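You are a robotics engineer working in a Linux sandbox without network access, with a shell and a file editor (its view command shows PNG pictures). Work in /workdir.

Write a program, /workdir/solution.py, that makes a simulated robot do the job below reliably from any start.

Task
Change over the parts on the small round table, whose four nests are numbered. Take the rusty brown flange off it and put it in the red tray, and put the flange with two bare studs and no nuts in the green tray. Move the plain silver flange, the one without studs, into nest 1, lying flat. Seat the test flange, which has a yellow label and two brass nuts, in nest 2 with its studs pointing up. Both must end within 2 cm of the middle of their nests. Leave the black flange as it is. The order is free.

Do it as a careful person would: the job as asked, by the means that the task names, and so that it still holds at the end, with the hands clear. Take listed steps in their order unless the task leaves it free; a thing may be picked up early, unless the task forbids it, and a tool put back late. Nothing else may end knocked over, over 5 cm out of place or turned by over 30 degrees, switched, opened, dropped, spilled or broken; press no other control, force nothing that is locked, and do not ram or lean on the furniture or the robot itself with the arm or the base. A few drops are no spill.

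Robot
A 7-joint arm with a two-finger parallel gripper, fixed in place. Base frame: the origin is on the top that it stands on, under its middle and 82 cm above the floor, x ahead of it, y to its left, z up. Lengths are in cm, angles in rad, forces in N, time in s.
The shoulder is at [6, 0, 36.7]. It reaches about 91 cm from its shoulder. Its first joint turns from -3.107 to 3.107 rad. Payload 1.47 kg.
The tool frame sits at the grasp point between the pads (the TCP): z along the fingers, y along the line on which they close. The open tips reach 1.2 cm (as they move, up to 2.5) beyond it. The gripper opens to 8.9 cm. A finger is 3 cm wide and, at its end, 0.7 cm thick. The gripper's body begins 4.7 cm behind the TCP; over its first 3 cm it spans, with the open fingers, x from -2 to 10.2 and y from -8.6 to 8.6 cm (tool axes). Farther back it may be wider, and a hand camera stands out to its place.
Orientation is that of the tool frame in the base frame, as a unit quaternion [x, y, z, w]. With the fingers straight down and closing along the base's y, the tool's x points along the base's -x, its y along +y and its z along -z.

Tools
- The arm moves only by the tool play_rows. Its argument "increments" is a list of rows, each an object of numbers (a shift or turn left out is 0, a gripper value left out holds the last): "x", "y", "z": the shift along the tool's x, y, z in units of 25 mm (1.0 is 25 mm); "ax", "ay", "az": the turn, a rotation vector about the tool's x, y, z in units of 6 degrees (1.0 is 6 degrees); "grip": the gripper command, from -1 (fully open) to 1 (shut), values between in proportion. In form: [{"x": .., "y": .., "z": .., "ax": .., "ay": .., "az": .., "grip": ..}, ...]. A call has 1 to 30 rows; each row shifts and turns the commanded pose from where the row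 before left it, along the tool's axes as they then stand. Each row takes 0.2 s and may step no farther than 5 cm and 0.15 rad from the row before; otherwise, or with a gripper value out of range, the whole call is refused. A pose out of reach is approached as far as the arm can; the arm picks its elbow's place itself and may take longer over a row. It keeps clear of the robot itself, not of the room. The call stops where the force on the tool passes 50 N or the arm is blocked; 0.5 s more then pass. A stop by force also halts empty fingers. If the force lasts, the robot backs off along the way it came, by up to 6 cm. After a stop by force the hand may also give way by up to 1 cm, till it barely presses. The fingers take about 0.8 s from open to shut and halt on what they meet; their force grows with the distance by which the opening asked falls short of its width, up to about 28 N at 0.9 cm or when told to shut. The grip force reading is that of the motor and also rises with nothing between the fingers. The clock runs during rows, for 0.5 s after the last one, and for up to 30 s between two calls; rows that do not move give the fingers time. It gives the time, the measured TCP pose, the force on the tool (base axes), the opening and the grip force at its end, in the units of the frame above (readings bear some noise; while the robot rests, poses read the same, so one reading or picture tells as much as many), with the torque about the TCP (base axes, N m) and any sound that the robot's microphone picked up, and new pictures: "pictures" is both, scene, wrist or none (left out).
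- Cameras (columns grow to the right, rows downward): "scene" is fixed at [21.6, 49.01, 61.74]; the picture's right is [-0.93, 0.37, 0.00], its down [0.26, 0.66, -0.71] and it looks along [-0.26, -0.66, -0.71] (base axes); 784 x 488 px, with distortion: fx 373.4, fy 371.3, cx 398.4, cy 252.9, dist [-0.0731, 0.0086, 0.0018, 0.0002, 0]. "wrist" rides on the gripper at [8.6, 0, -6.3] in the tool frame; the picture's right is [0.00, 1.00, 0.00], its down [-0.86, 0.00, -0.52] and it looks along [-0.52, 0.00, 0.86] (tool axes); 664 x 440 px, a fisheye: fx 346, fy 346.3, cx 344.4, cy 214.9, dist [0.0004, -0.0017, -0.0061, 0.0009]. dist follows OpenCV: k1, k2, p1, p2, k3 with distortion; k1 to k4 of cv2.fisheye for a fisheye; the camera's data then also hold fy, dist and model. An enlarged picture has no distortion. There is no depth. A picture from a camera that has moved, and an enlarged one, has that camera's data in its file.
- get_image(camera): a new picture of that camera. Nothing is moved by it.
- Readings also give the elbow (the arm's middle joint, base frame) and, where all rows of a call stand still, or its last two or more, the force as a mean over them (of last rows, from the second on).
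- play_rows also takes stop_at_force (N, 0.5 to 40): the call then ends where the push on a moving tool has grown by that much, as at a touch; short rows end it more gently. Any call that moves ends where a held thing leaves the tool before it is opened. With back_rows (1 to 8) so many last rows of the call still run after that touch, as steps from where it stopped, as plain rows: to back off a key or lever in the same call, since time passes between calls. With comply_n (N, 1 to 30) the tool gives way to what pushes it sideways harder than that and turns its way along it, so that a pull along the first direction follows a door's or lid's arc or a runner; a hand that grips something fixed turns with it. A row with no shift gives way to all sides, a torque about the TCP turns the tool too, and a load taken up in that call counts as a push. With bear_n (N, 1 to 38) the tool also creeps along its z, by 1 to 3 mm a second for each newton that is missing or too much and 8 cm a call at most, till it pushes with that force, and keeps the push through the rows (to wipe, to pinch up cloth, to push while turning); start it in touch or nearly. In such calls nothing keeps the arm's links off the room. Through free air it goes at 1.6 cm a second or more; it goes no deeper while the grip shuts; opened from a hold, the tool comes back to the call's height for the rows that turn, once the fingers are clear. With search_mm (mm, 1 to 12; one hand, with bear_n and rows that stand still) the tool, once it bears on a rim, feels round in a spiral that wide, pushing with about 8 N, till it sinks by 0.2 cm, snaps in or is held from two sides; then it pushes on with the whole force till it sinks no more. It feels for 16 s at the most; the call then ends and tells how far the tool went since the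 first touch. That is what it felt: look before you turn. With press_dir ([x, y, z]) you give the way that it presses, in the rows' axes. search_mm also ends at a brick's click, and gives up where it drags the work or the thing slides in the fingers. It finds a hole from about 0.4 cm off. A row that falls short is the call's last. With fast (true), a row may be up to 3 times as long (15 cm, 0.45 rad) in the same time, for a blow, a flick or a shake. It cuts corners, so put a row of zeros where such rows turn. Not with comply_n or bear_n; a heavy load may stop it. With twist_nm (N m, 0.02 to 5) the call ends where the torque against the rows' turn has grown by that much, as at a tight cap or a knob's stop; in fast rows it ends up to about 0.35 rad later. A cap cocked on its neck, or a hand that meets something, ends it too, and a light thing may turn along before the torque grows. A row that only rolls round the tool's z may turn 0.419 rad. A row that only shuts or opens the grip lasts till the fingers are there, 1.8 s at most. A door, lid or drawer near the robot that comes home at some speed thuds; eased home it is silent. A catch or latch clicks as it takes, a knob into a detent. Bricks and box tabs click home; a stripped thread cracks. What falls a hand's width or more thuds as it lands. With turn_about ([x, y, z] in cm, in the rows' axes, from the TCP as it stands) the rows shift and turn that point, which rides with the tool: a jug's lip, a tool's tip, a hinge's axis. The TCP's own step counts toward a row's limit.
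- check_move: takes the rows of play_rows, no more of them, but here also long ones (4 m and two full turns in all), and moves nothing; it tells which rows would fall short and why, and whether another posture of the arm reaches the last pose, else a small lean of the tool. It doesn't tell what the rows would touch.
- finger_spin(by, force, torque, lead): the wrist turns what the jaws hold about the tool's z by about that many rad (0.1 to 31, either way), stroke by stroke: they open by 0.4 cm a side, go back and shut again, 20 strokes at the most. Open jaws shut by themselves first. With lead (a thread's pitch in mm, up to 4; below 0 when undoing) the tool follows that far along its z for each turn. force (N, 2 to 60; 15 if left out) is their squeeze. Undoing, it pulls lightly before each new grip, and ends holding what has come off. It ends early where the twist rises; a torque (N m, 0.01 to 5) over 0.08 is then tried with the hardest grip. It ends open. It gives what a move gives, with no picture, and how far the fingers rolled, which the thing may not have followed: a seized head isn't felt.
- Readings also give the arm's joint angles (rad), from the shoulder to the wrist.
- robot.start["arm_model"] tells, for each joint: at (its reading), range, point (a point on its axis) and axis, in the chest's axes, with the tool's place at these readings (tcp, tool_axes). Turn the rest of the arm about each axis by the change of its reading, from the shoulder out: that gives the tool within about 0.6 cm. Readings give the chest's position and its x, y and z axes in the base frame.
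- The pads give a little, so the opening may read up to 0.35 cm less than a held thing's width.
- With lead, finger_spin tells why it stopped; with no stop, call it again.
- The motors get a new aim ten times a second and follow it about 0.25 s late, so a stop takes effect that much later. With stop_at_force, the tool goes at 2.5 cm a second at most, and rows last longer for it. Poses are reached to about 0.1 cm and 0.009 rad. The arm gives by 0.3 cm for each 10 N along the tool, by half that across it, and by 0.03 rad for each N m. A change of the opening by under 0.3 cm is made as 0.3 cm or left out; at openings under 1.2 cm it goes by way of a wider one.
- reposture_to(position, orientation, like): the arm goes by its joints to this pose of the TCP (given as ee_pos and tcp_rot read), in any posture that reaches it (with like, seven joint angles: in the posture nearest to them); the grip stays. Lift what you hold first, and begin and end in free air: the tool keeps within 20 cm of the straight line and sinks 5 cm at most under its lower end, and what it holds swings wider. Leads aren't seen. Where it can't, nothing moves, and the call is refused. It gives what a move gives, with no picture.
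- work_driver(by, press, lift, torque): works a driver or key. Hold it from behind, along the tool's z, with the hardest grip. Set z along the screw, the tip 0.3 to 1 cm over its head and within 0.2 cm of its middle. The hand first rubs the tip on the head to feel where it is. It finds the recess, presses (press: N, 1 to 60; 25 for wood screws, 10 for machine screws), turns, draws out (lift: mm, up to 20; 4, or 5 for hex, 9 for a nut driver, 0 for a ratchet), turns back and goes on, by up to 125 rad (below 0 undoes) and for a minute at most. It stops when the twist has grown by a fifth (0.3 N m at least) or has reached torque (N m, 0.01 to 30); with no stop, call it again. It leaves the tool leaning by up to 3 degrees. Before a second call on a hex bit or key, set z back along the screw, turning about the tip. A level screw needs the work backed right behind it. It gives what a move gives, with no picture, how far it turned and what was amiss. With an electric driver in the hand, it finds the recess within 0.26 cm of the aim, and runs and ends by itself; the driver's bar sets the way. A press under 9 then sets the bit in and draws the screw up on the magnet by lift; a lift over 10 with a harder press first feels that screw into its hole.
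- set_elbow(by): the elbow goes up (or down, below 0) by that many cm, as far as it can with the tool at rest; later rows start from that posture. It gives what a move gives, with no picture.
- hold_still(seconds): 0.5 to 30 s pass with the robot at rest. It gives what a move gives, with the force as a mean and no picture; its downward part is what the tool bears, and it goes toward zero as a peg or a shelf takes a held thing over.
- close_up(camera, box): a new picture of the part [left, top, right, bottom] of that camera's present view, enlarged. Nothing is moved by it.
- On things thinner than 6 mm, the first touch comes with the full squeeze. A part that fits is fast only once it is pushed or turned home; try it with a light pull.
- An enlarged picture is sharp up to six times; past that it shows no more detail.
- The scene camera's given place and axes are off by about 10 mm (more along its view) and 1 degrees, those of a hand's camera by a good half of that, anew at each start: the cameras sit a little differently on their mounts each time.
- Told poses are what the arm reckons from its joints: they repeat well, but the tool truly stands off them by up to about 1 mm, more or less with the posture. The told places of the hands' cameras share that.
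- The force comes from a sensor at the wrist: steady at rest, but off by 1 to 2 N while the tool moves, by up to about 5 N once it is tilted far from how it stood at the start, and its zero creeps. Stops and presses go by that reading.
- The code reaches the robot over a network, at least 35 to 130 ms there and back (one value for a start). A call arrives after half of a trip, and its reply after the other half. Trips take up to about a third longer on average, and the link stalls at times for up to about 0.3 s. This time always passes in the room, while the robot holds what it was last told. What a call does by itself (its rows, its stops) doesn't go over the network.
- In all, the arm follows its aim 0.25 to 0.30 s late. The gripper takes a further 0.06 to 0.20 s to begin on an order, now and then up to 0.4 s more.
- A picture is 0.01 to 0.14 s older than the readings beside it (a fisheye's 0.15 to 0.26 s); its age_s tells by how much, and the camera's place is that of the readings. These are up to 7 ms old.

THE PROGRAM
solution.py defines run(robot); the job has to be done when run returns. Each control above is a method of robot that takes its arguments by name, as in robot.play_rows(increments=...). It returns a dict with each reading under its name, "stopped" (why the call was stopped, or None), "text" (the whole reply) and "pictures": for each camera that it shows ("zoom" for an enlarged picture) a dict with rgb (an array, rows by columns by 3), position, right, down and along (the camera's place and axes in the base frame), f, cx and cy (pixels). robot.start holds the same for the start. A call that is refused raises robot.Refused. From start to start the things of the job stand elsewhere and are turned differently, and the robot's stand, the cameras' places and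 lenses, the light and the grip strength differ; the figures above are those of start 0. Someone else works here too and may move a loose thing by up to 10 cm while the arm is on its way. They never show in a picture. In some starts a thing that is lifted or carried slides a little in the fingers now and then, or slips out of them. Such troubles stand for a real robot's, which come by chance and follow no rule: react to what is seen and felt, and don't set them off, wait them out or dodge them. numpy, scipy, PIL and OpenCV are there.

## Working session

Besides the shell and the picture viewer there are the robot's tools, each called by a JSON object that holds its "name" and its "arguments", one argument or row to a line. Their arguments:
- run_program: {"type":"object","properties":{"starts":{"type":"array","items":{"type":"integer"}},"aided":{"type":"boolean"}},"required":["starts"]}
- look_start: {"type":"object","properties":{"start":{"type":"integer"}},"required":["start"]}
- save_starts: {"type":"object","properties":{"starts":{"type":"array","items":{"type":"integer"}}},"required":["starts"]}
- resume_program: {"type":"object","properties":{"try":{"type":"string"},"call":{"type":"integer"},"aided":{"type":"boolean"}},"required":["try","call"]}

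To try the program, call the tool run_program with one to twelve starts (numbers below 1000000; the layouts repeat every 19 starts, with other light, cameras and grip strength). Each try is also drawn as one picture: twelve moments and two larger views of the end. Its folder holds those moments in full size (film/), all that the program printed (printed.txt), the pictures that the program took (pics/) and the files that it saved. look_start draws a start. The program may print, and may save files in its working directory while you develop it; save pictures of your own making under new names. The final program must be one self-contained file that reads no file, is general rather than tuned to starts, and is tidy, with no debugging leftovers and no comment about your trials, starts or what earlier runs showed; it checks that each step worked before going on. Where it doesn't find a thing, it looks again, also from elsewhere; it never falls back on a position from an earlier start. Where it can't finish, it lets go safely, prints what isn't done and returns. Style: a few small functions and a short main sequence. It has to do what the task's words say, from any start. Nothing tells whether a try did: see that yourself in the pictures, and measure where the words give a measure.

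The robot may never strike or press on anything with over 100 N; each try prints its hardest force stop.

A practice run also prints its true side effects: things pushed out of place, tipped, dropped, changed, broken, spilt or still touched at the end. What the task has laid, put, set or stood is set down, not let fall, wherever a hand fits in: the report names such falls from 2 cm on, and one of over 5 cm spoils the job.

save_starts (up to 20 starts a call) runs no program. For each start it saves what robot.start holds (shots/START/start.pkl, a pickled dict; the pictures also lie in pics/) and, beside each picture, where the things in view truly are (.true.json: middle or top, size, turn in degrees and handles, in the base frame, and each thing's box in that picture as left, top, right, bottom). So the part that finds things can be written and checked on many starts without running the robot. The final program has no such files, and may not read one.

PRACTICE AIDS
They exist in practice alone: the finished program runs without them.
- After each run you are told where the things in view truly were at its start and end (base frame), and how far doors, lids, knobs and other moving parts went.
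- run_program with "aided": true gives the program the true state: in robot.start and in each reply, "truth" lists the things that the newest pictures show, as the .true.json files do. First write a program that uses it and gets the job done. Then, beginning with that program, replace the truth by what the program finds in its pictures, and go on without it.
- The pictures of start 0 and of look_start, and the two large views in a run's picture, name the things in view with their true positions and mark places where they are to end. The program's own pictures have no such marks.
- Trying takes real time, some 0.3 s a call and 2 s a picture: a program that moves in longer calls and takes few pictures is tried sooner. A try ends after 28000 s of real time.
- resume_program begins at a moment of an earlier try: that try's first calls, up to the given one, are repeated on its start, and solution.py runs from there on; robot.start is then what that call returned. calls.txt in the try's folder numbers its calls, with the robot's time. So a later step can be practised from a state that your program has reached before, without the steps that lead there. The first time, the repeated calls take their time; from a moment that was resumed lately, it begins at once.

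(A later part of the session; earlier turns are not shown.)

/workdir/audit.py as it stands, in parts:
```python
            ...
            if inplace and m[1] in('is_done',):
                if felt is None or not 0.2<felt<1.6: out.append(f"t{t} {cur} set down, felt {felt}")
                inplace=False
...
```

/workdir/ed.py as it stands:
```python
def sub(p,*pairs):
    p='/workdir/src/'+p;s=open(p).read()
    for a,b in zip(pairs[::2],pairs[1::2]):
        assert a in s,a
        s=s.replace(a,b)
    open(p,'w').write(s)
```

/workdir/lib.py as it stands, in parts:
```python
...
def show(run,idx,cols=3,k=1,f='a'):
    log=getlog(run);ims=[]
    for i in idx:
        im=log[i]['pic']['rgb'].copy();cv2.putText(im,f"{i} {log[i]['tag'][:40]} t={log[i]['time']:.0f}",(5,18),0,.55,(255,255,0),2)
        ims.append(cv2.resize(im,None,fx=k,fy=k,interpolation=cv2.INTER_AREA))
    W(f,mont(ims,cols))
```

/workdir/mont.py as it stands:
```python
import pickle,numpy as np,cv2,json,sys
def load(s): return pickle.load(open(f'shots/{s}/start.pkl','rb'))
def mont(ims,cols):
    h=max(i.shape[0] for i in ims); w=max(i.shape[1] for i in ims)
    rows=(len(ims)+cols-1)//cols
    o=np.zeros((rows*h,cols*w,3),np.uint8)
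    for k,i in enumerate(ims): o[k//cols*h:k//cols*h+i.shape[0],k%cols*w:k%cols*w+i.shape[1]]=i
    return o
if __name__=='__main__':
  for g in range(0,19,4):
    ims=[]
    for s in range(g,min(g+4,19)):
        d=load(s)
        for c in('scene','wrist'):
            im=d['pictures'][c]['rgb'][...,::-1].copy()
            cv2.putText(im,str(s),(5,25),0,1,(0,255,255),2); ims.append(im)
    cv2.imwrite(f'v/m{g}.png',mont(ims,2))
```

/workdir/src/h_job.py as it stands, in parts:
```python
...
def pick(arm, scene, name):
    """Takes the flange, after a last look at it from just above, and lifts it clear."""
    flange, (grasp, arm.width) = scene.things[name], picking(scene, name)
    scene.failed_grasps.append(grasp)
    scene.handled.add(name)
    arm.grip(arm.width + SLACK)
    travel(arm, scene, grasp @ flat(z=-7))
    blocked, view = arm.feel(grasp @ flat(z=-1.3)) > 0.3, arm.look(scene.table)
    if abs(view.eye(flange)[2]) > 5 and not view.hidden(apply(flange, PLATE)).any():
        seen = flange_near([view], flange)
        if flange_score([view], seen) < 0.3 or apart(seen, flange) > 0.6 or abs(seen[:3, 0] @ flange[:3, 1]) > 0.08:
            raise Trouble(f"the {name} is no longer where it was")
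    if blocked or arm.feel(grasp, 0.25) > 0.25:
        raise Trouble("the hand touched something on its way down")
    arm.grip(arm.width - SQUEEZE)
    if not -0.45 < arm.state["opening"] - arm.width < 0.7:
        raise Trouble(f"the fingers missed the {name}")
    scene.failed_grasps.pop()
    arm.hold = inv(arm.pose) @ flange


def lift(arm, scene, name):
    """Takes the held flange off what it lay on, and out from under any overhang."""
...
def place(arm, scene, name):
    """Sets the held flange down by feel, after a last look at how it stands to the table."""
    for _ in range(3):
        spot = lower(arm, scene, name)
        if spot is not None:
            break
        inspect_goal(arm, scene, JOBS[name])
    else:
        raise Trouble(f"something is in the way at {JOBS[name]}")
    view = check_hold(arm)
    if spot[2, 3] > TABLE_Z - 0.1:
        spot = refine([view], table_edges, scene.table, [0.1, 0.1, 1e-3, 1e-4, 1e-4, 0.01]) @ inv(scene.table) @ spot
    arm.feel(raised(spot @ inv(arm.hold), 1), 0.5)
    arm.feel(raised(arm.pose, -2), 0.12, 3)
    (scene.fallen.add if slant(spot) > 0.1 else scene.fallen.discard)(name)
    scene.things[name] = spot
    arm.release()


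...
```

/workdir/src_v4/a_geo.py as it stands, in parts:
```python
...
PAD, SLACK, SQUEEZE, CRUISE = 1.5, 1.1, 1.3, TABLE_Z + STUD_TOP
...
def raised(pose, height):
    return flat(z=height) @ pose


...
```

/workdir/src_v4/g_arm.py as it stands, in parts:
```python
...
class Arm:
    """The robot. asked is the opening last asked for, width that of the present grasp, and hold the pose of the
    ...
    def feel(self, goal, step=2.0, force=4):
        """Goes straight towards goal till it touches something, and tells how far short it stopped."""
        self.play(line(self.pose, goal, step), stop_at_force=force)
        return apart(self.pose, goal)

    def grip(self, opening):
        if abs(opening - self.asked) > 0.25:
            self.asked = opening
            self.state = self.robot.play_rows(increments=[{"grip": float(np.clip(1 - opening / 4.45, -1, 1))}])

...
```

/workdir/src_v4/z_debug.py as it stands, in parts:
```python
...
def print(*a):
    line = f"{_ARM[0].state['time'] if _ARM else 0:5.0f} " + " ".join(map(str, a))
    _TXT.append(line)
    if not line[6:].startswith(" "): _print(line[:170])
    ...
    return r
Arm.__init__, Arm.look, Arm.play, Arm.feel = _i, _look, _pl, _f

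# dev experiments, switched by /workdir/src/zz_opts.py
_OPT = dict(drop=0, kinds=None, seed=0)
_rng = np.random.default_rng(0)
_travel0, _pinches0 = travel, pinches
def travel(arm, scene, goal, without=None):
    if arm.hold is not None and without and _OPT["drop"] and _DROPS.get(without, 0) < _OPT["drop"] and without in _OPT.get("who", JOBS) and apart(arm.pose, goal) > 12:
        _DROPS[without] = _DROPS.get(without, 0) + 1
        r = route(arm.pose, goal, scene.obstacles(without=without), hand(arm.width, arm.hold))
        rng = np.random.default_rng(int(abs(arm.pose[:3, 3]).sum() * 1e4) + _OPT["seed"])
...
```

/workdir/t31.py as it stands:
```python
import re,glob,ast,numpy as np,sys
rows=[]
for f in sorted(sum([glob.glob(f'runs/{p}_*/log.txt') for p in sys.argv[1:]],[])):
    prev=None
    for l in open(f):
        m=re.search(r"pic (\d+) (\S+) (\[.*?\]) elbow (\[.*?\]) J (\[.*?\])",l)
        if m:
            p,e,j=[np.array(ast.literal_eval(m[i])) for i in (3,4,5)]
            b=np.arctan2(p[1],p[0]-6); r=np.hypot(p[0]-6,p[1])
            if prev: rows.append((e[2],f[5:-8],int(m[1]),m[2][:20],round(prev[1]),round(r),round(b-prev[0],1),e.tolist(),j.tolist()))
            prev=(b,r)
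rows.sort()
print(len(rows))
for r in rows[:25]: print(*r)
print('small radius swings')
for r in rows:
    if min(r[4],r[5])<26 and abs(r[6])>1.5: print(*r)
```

```bash
cd /workdir; python t31.py 024 | sed -n '1,4p;27,50p'; grep -c . runs/024_start305/calls.txt; grep -v "play_rows\|get_image" runs/024_start305/calls.txt; ls runs/024_start305 runs/024_start305/pics | head -30
```

```text
996
35.02 024_start301 29 check_hold<place<tra 82 82 -0.0 [35.01, -6.5, 35.02] [-0.2, 1.4, 0.0, 0.8, 0.1, 0.2, -0.1]
36.3 024_start300 65 check_hold<target<lo 77 77 -0.0 [35.69, 1.29, 36.3] [0.0, 1.4, 0.1, 0.7, -0.2, 0.8, 0.1]
36.91 024_start301 41 check_hold<target<lo 80 81 -0.0 [35.2, -5.59, 36.91] [-0.1, 1.4, -0.7, 0.8, -0.0, 0.5, 1.1]
small radius swings
63.2 024_start302 4 find<transfer<change 61 25 1.6 [-7.6, 0.69, 63.2] [-0.1, -0.7, -0.0, 2.9, -0.0, 0.9, 1.1]
66.2 024_start306 7 find<inspect_goal<tr 25 45 -1.6 [4.0, -3.71, 66.2] [-0.9, -0.1, -0.8, 2.1, -0.1, 1.1, 0.0]
66.21 024_start306 11 find<inspect_goal<tr 25 45 -1.6 [3.81, -3.52, 66.21] [-0.9, -0.1, -0.8, 2.1, -0.1, 1.1, 0.1]
211
2 5.4 s reposture_to
157 352.0 s reposture_to
211 491.3 s reposture_to
runs/024_start305:
calls.txt
film
film.png
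log.pkl
log.txt
pics
printed.txt
solution.py

runs/024_start305/pics:
000_scene.json
000_scene.png
000_wrist.json
000_wrist.png
006_wrist.json
006_wrist.png
009_wrist.json
009_wrist.png
012_wrist.json
012_wrist.png
015_wrist.json
015_wrist.png
019_wrist.json
019_wrist.png
022_wrist.json
022_wrist.png
026_wrist.json
026_wrist.png
032_wrist.json
```

```bash
cd /workdir; python - <<'E'
from ed import sub
sub('z_debug.py','''Arm.__init__, Arm.look, Arm.play, Arm.feel = _i, _look, _pl, _f
''','''Arm.__init__, Arm.look, Arm.play, Arm.feel = _i, _look, _pl, _f
def _watch(name):
    f = getattr(Arm, name)
    def g(self, *a):
        before = self.state; f(self, *a); s = self.state
        if s is not before and s["stopped"] and "as much as was asked" not in s["stopped"]:
            print("!!", name, a, s["stopped"][:70], before["ee_pos"], before["opening"], s["ee_pos"], s["opening"], s["force"])
    setattr(Arm, name, g)
_watch("grip"); _watch("unwind")
''')
E
./build.sh; python - <<'E'
t=[l.split() for l in open('/workdir/runs/024_start305/calls.txt')]
print([(a[0],round(float(a[1])-float(b[1]),1),a[1]) for a,b in zip(t[1:],t) if a[3]=='play_rows' and float(a[1])-float(b[1])<1.7])
E
```

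```text
1152 solution.py
[('4', 1.3, '10.3'), ('13', 0.9, '44.3'), ('21', 1.6, '64.4'), ('22', 1.6, '66.0'), ('23', 1.5, '67.5'), ('27', 1.6, '73.7'), ('29', 1.6, '75.4'), ('31', 1.3, '79.5'), ('49', 1.2, '125.1'), ('50', 1.6, '126.7'), ('51', 1.5, '128.2'), ('57', 1.5, '139.8'), ('59', 1.3, '143.9'), ('78', 1.2, '190.8'), ('79', 1.6, '192.4'), ('80', 1.5, '193.9'), ('84', 1.6, '198.4'), ('86', 1.6, '200.1'), ('88', 1.3, '204.4'), ('106', 1.3, '247.3'), ('107', 1.6, '248.9'), ('108', 1.4, '250.3'), ('114', 1.5, '258.8'), ('116', 1.0, '262.7'), ('134', 1.2, '305.8'), ('135', 1.6, '307.4'), ('136', 1.5, '308.9'), ('142', 1.5, '317.5'), ('144', 1.0, '321.4'), ('159', 0.9, '359.6'), ('172', 1.3, '392.9'), ('173', 1.6, '394.5'), ('174', 1.5, '396.0'), ('180', 1.5, '406.8'), ('182', 1.0, '411.7'), ('189', 1.1, '433.1')]
```

{"name": "run_program", "arguments": {
  "starts": [305],
  "aided": true
}}

```text
start 305: the program ran to its end; ended at 491 s after 209 calls; force stops 0; side effects: none; picture: runs/025_start305/film.png
truly, at the start (base frame, cm): rusty flange middle [28.7, -2.5, 7.1], turned -90.0 degrees; zinc-plated flange middle [41.5, 10.3, 7.1], turned 180.0 degrees; round table nest one top [28.7, -2.5, 6.8], turned -90.0 degrees; bare studded flange middle [44.8, -12.3, 8.5], turned -154.0 degrees; green tray top [22.1, 35.5, 0.3], turned -101.0 degrees; studded test flange middle [-1.0, 38.6, 1.7], turned -90.0 degrees; round table nest two top [41.5, -15.3, 6.8], turned 0.0 degrees; blackened flange middle [54.3, -2.5, 7.1], turned 90.0 degrees; small round table middle [41.5, -2.5, 6.2], turned to -0.0 degrees (shut 0.0, open 360.0); grey tray middle [50.0, 34.0, 2.0], turned -90.0 degrees; green tray middle [22.1, 35.5, 2.0],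 turned -101.0 degrees
truly, at the end (base frame, cm): rusty flange middle [4.3, -43.3, 0.7], turned -90.0 degrees; red scrap tray top [1.6, -40.2, 0.3], turned 132.0 degrees; zinc-plated flange middle [28.7, -2.5, 7.1], turned 90.0 degrees; round table nest one top [28.7, -2.5, 6.8], turned -90.0 degrees; bare studded flange middle [21.9, 33.7, 2.1], turned -121.0 degrees; green tray top [22.1, 35.5, 0.3], turned -101.0 degrees; studded test flange middle [41.7, -15.3, 8.5], turned 179.0 degrees; round table nest two top [41.5, -15.3, 6.8], turned 0.0 degrees; blackened flange middle [54.3, -2.5, 7.1], turned 90.0 degrees; brass nut middle [46.3, -15.4, 7.8], turned 179.0 degrees; brass nut middle [37.1, -15.2, 7.8], turned 179.0 degrees; small round table middle [41.5, -2.5, 6.2], turned to -0.0 degrees (shut 0.0, open 360.0); round table power switch middle [23.1, -24.8, 5.2], turned to 0.0 degrees (shut 0.0, open 90.0); round table index button middle [23.1, -30.9, 4.5], slid to -0.0 (shut 0.0, open 0.4); scale pan middle [54.2, -40.0, 4.9], slid to -0.0 (shut 0.0, open 0.8)
truly, parts that move: small round table turns from 0 (shut) to 360 (open) degrees: -0 at the start, -0 to -0 on the way, -0 at the end; round table power switch turns from 0 (shut) to 90 (open) degrees: 0 at the start, 0 to 0 on the way, 0 at the end; round table index button slides from 0 (shut) to 4 (open) mm: -0 at the start, -0 to -0 on the way, -0 at the end; scale power button slides from 0 (shut) to 4 (open) mm: -0 at the start, -0 to -0 on the way, -0 at the end; scale pan slides from 0 (shut) to 8 (open) mm: -0 at the start, -0 to -0 on the way, -0 at the end; scale tare button slides from 0 (shut) to 4 (open) mm: -0 at the start, -0 to -0 on the way, -0 at the end; gauge plunger slides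 from 0 (shut) to 70 (open) mm: 0 at the start, 0 to 0 on the way, 0 at the end
  491 All four flanges are in place.
```

```bash
cd /workdir; cat > solution.py <<'E'
def run(robot):
    print(robot.start["text"])
E
python -c "
from lib import *
show('024_start305',[6,7,8,9],2)"; sed -n '15,24p' runs/024_start305/calls.txt; sed -n '/^ *50 /,/^ *72 /p' runs/024_start305/log.txt | cut -c1-200
```

```text
15 49.8 s play_rows
16 49.9 s get_image
17 56.6 s play_rows
18 60.1 s play_rows
19 60.2 s get_image
20 62.8 s play_rows
21 64.4 s play_rows
22 66.0 s play_rows
23 67.5 s play_rows
24 67.6 s get_image
   50   pic 5 find<transfer<change_over [29.39, -1.26, 22.28, 56.82, 0.26] elbow [-9.91, -11.7, 58.99] J [0.5, -0.9, -0.6, 3.0, -0.5, 1.0, -0.6]
   50     find [28.6, -2.6, 6.87, 89.59, 0.49]
   50 > pick ['rusty flange']
   50    grasp cost (np.float64(7.1), np.float64(0.9), array([ 28.6,  -2.6,   8.6, -83.8,   0. ,   0.2]))
   60   pic 6 pick<transfer<change_over [28.58, -2.63, 9.9, -90.32, 0.32] elbow [6.39, -0.79, 66.46] J [-0.0, -0.2, -0.2, 3.1, -0.1, 0.2, 1.5]
   64 > lift ['rusty flange']
   68 > place ['rusty flange']
   68 > check_hold []
   68   pic 7 check_hold<target<lower<place [28.62, -2.55, 9.93, -90.32, 0.26] elbow [6.21, -0.71, 66.49] J [-0.0, -0.2, -0.1, 3.1, -0.1, 0.2, 1.6]
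   68     check_hold ([-0.06, 0.14, 1.77, -179.77, 0.26], 7.07, [-0.1, 0.2, -2.2])
   72 > check_hold []
```

{"name": "resume_program", "arguments": {
  "try": "024_start305",
  "call": 21
}}

```text
start 305: the program ran to its end; ended at 64 s after 0 calls; force stops 1, the hardest at 50 N; side effects: rusty flange is still touched; round table is still touched; picture: runs/026_start305/film.png
truly, at the start (base frame, cm): rusty flange middle [28.7, -2.5, 7.1], turned -90.0 degrees; zinc-plated flange middle [41.5, 10.3, 7.1], turned 180.0 degrees; round table nest one top [28.7, -2.5, 6.8], turned -90.0 degrees; bare studded flange middle [44.8, -12.3, 8.5], turned -154.0 degrees; green tray top [22.1, 35.5, 0.3], turned -101.0 degrees; studded test flange middle [-1.0, 38.6, 1.7], turned -90.0 degrees; round table nest two top [41.5, -15.3, 6.8], turned 0.0 degrees; blackened flange middle [54.3, -2.5, 7.1], turned 90.0 degrees; small round table middle [41.5, -2.5, 6.2], turned to -0.0 degrees (shut 0.0, open 360.0); grey tray middle [50.0, 34.0, 2.0], turned -90.0 degrees; green tray middle [22.1, 35.5, 2.0], turned -101.0 degrees
truly, at the end (base frame, cm): rusty flange middle [28.6, -2.5, 7.2], turned -90.0 degrees; zinc-plated flange middle [41.5, 10.3, 7.1], turned 180.0 degrees; round table nest one top [28.7, -2.5, 6.8], turned -90.0 degrees; bare studded flange middle [44.8, -12.3, 8.5], turned -154.0 degrees; green tray top [22.1, 35.5, 0.3], turned -101.0 degrees; studded test flange middle [-1.0, 38.6, 1.7], turned -90.0 degrees; round table nest two top [41.5, -15.3, 6.8], turned 0.0 degrees; blackened flange middle [54.3, -2.5, 7.1], turned 90.0 degrees; small round table middle [41.5, -2.5, 6.2], turned to -0.0 degrees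 (shut 0.0, open 360.0); round table power switch middle [23.1, -24.8, 5.2], turned to 0.0 degrees (shut 0.0, open 90.0); round table index button middle [23.1, -30.9, 4.5], slid to -0.0 (shut 0.0, open 0.4); green tray middle [22.1, 35.5, 2.0], turned -101.0 degrees; grey tray middle [50.0, 34.0, 2.0], turned -90.0 degrees; counting scale middle [50.7, -40.0, 1.8], turned -90.0 degrees
truly, parts that move: small round table turns from 0 (shut) to 360 (open) degrees: -0 at the start, -0 to -0 on the way, -0 at the end; round table power switch turns from 0 (shut) to 90 (open) degrees: 0 at the start, 0 to 0 on the way, 0 at the end; round table index button slides from 0 (shut) to 4 (open) mm: -0 at the start, -0 to -0 on the way, -0 at the end; scale power button slides from 0 (shut) to 4 (open) mm: -0 at the start, -0 to -0 on the way, -0 at the end; scale pan slides from 0 (shut) to 8 (open) mm: -0 at the start, -0 to -0 on the way, -0 at the end
time: 64.4
ee_pos: [28.58, -2.58, 8.66]
tcp_rot: [-0.705, 0.709, -0.001, -0.003]
force: [-4.8, 0.1, 20.3]
mean force: [-0.58, 0.3, 3.93]
wrist_torque: [0.38, -0.02, -0.05]
opening: 7.07
finger_force: 28.0
joint angles: [-0.003, -0.075, -0.148, 3.086, -0.126, 0.131, 1.548]
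elbow: [9.01, -0.79, 66.29]
joints allow a turn about the tool's z of: [1.745, -5.411]
chest position: [-0.0, 0.0, 36.72]
chest axes: [[1.0, 0.0, -0.0001], [0.0, 1.0, 0.0], [0.0001, 0.0, 1.0]]
stops so far: 1, the hardest at 50 N
stopped in row 1: the force on the tool passed its limit at 50 N (the readings are from after the stop); the commanded pose is now the measured one
```

View /workdir/v/a.png

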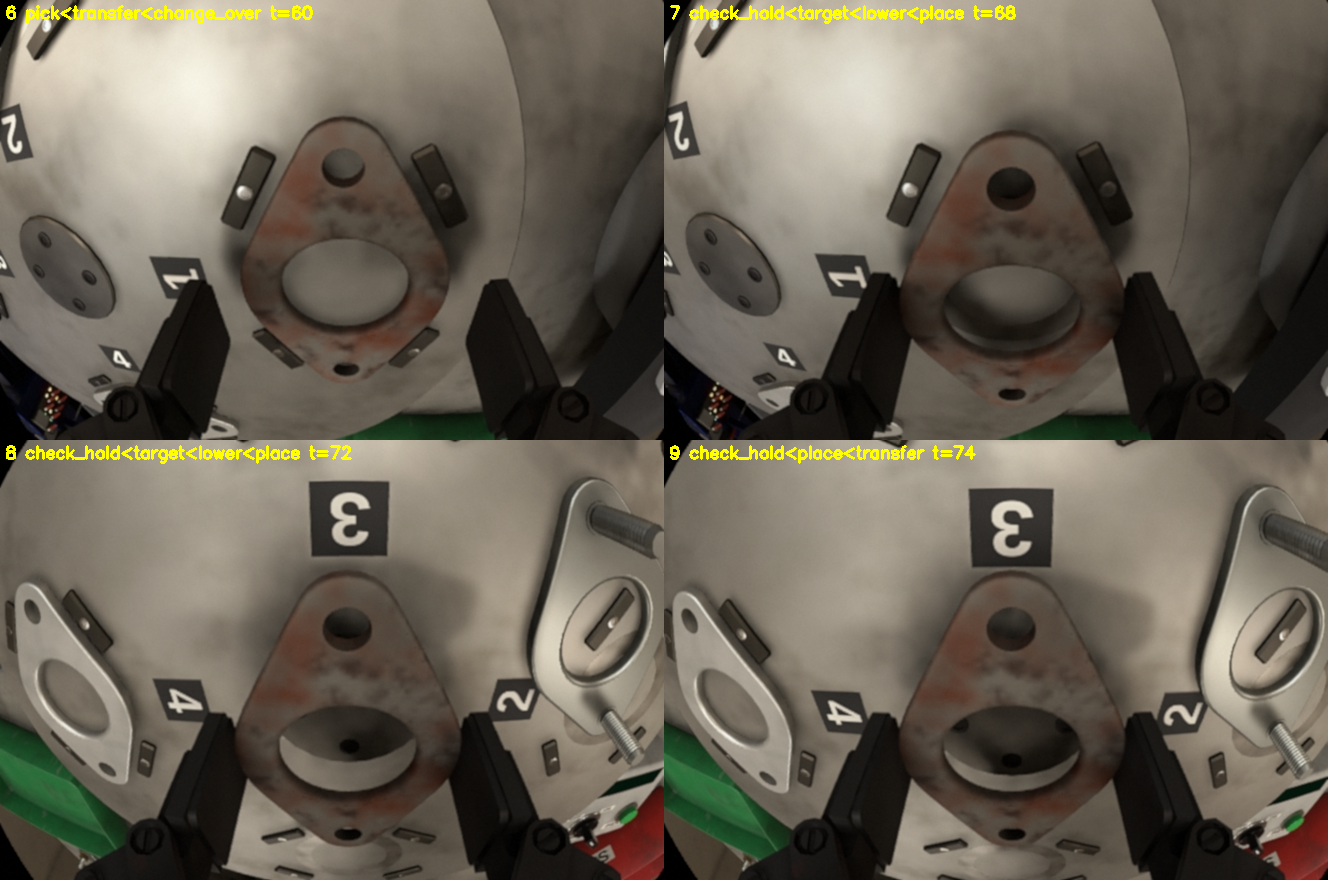

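```bash
cd /workdir; python - <<'E'
from ed import sub
sub('h_job.py','''    arm.grip(arm.width - SQUEEZE)
''','''    hold = inv(arm.pose) @ flange
    arm.grip(arm.width - SQUEEZE)
    print("    closed", arm.state["force"], arm.state["opening"], arm.state["ee_pos"])  # DEV
''','''    scene.failed_grasps.pop()
    arm.hold = inv(arm.pose) @ flange
''','''    scene.failed_grasps.pop()
    arm.hold = hold
''','''    arm.feel(raised(arm.pose, -2), 0.12, 3)
''','''    arm.feel(raised(arm.pose, -6), 0.12, 3)
''')
E
sed -i 's/not 0.2<felt<1.6/not 3.9<felt<5.6/' audit.py; ./build.sh; grep -n "def pick(" -A24 src/h_job.py
```

```text
1154 solution.py
83:def pick(arm, scene, name):
84-    """Takes the flange, after a last look at it from just above, and lifts it clear."""
85-    flange, (grasp, arm.width) = scene.things[name], picking(scene, name)
86-    scene.failed_grasps.append(grasp)
87-    scene.handled.add(name)
88-    arm.grip(arm.width + SLACK)
89-    travel(arm, scene, grasp @ flat(z=-7))
90-    blocked, view = arm.feel(grasp @ flat(z=-1.3)) > 0.3, arm.look(scene.table)
91-    if abs(view.eye(flange)[2]) > 5 and not view.hidden(apply(flange, PLATE)).any():
92-        seen = flange_near([view], flange)
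93-        if flange_score([view], seen) < 0.3 or apart(seen, flange) > 0.6 or abs(seen[:3, 0] @ flange[:3, 1]) > 0.08:
94-            raise Trouble(f"the {name} is no longer where it was")
95-    if blocked or arm.feel(grasp, 0.25) > 0.25:
96-        raise Trouble("the hand touched something on its way down")
97-    hold = inv(arm.pose) @ flange
98-    arm.grip(arm.width - SQUEEZE)
99-    print("    closed", arm.state["force"], arm.state["opening"], arm.state["ee_pos"])  # DEV
100-    if not -0.45 < arm.state["opening"] - arm.width < 0.7:
101-        raise Trouble(f"the fingers missed the {name}")
102-    scene.failed_grasps.pop()
103-    arm.hold = hold
104-
105-
106-def lift(arm, scene, name):
107-    """Takes the held flange off what it lay on, and out from under any overhang."""
```

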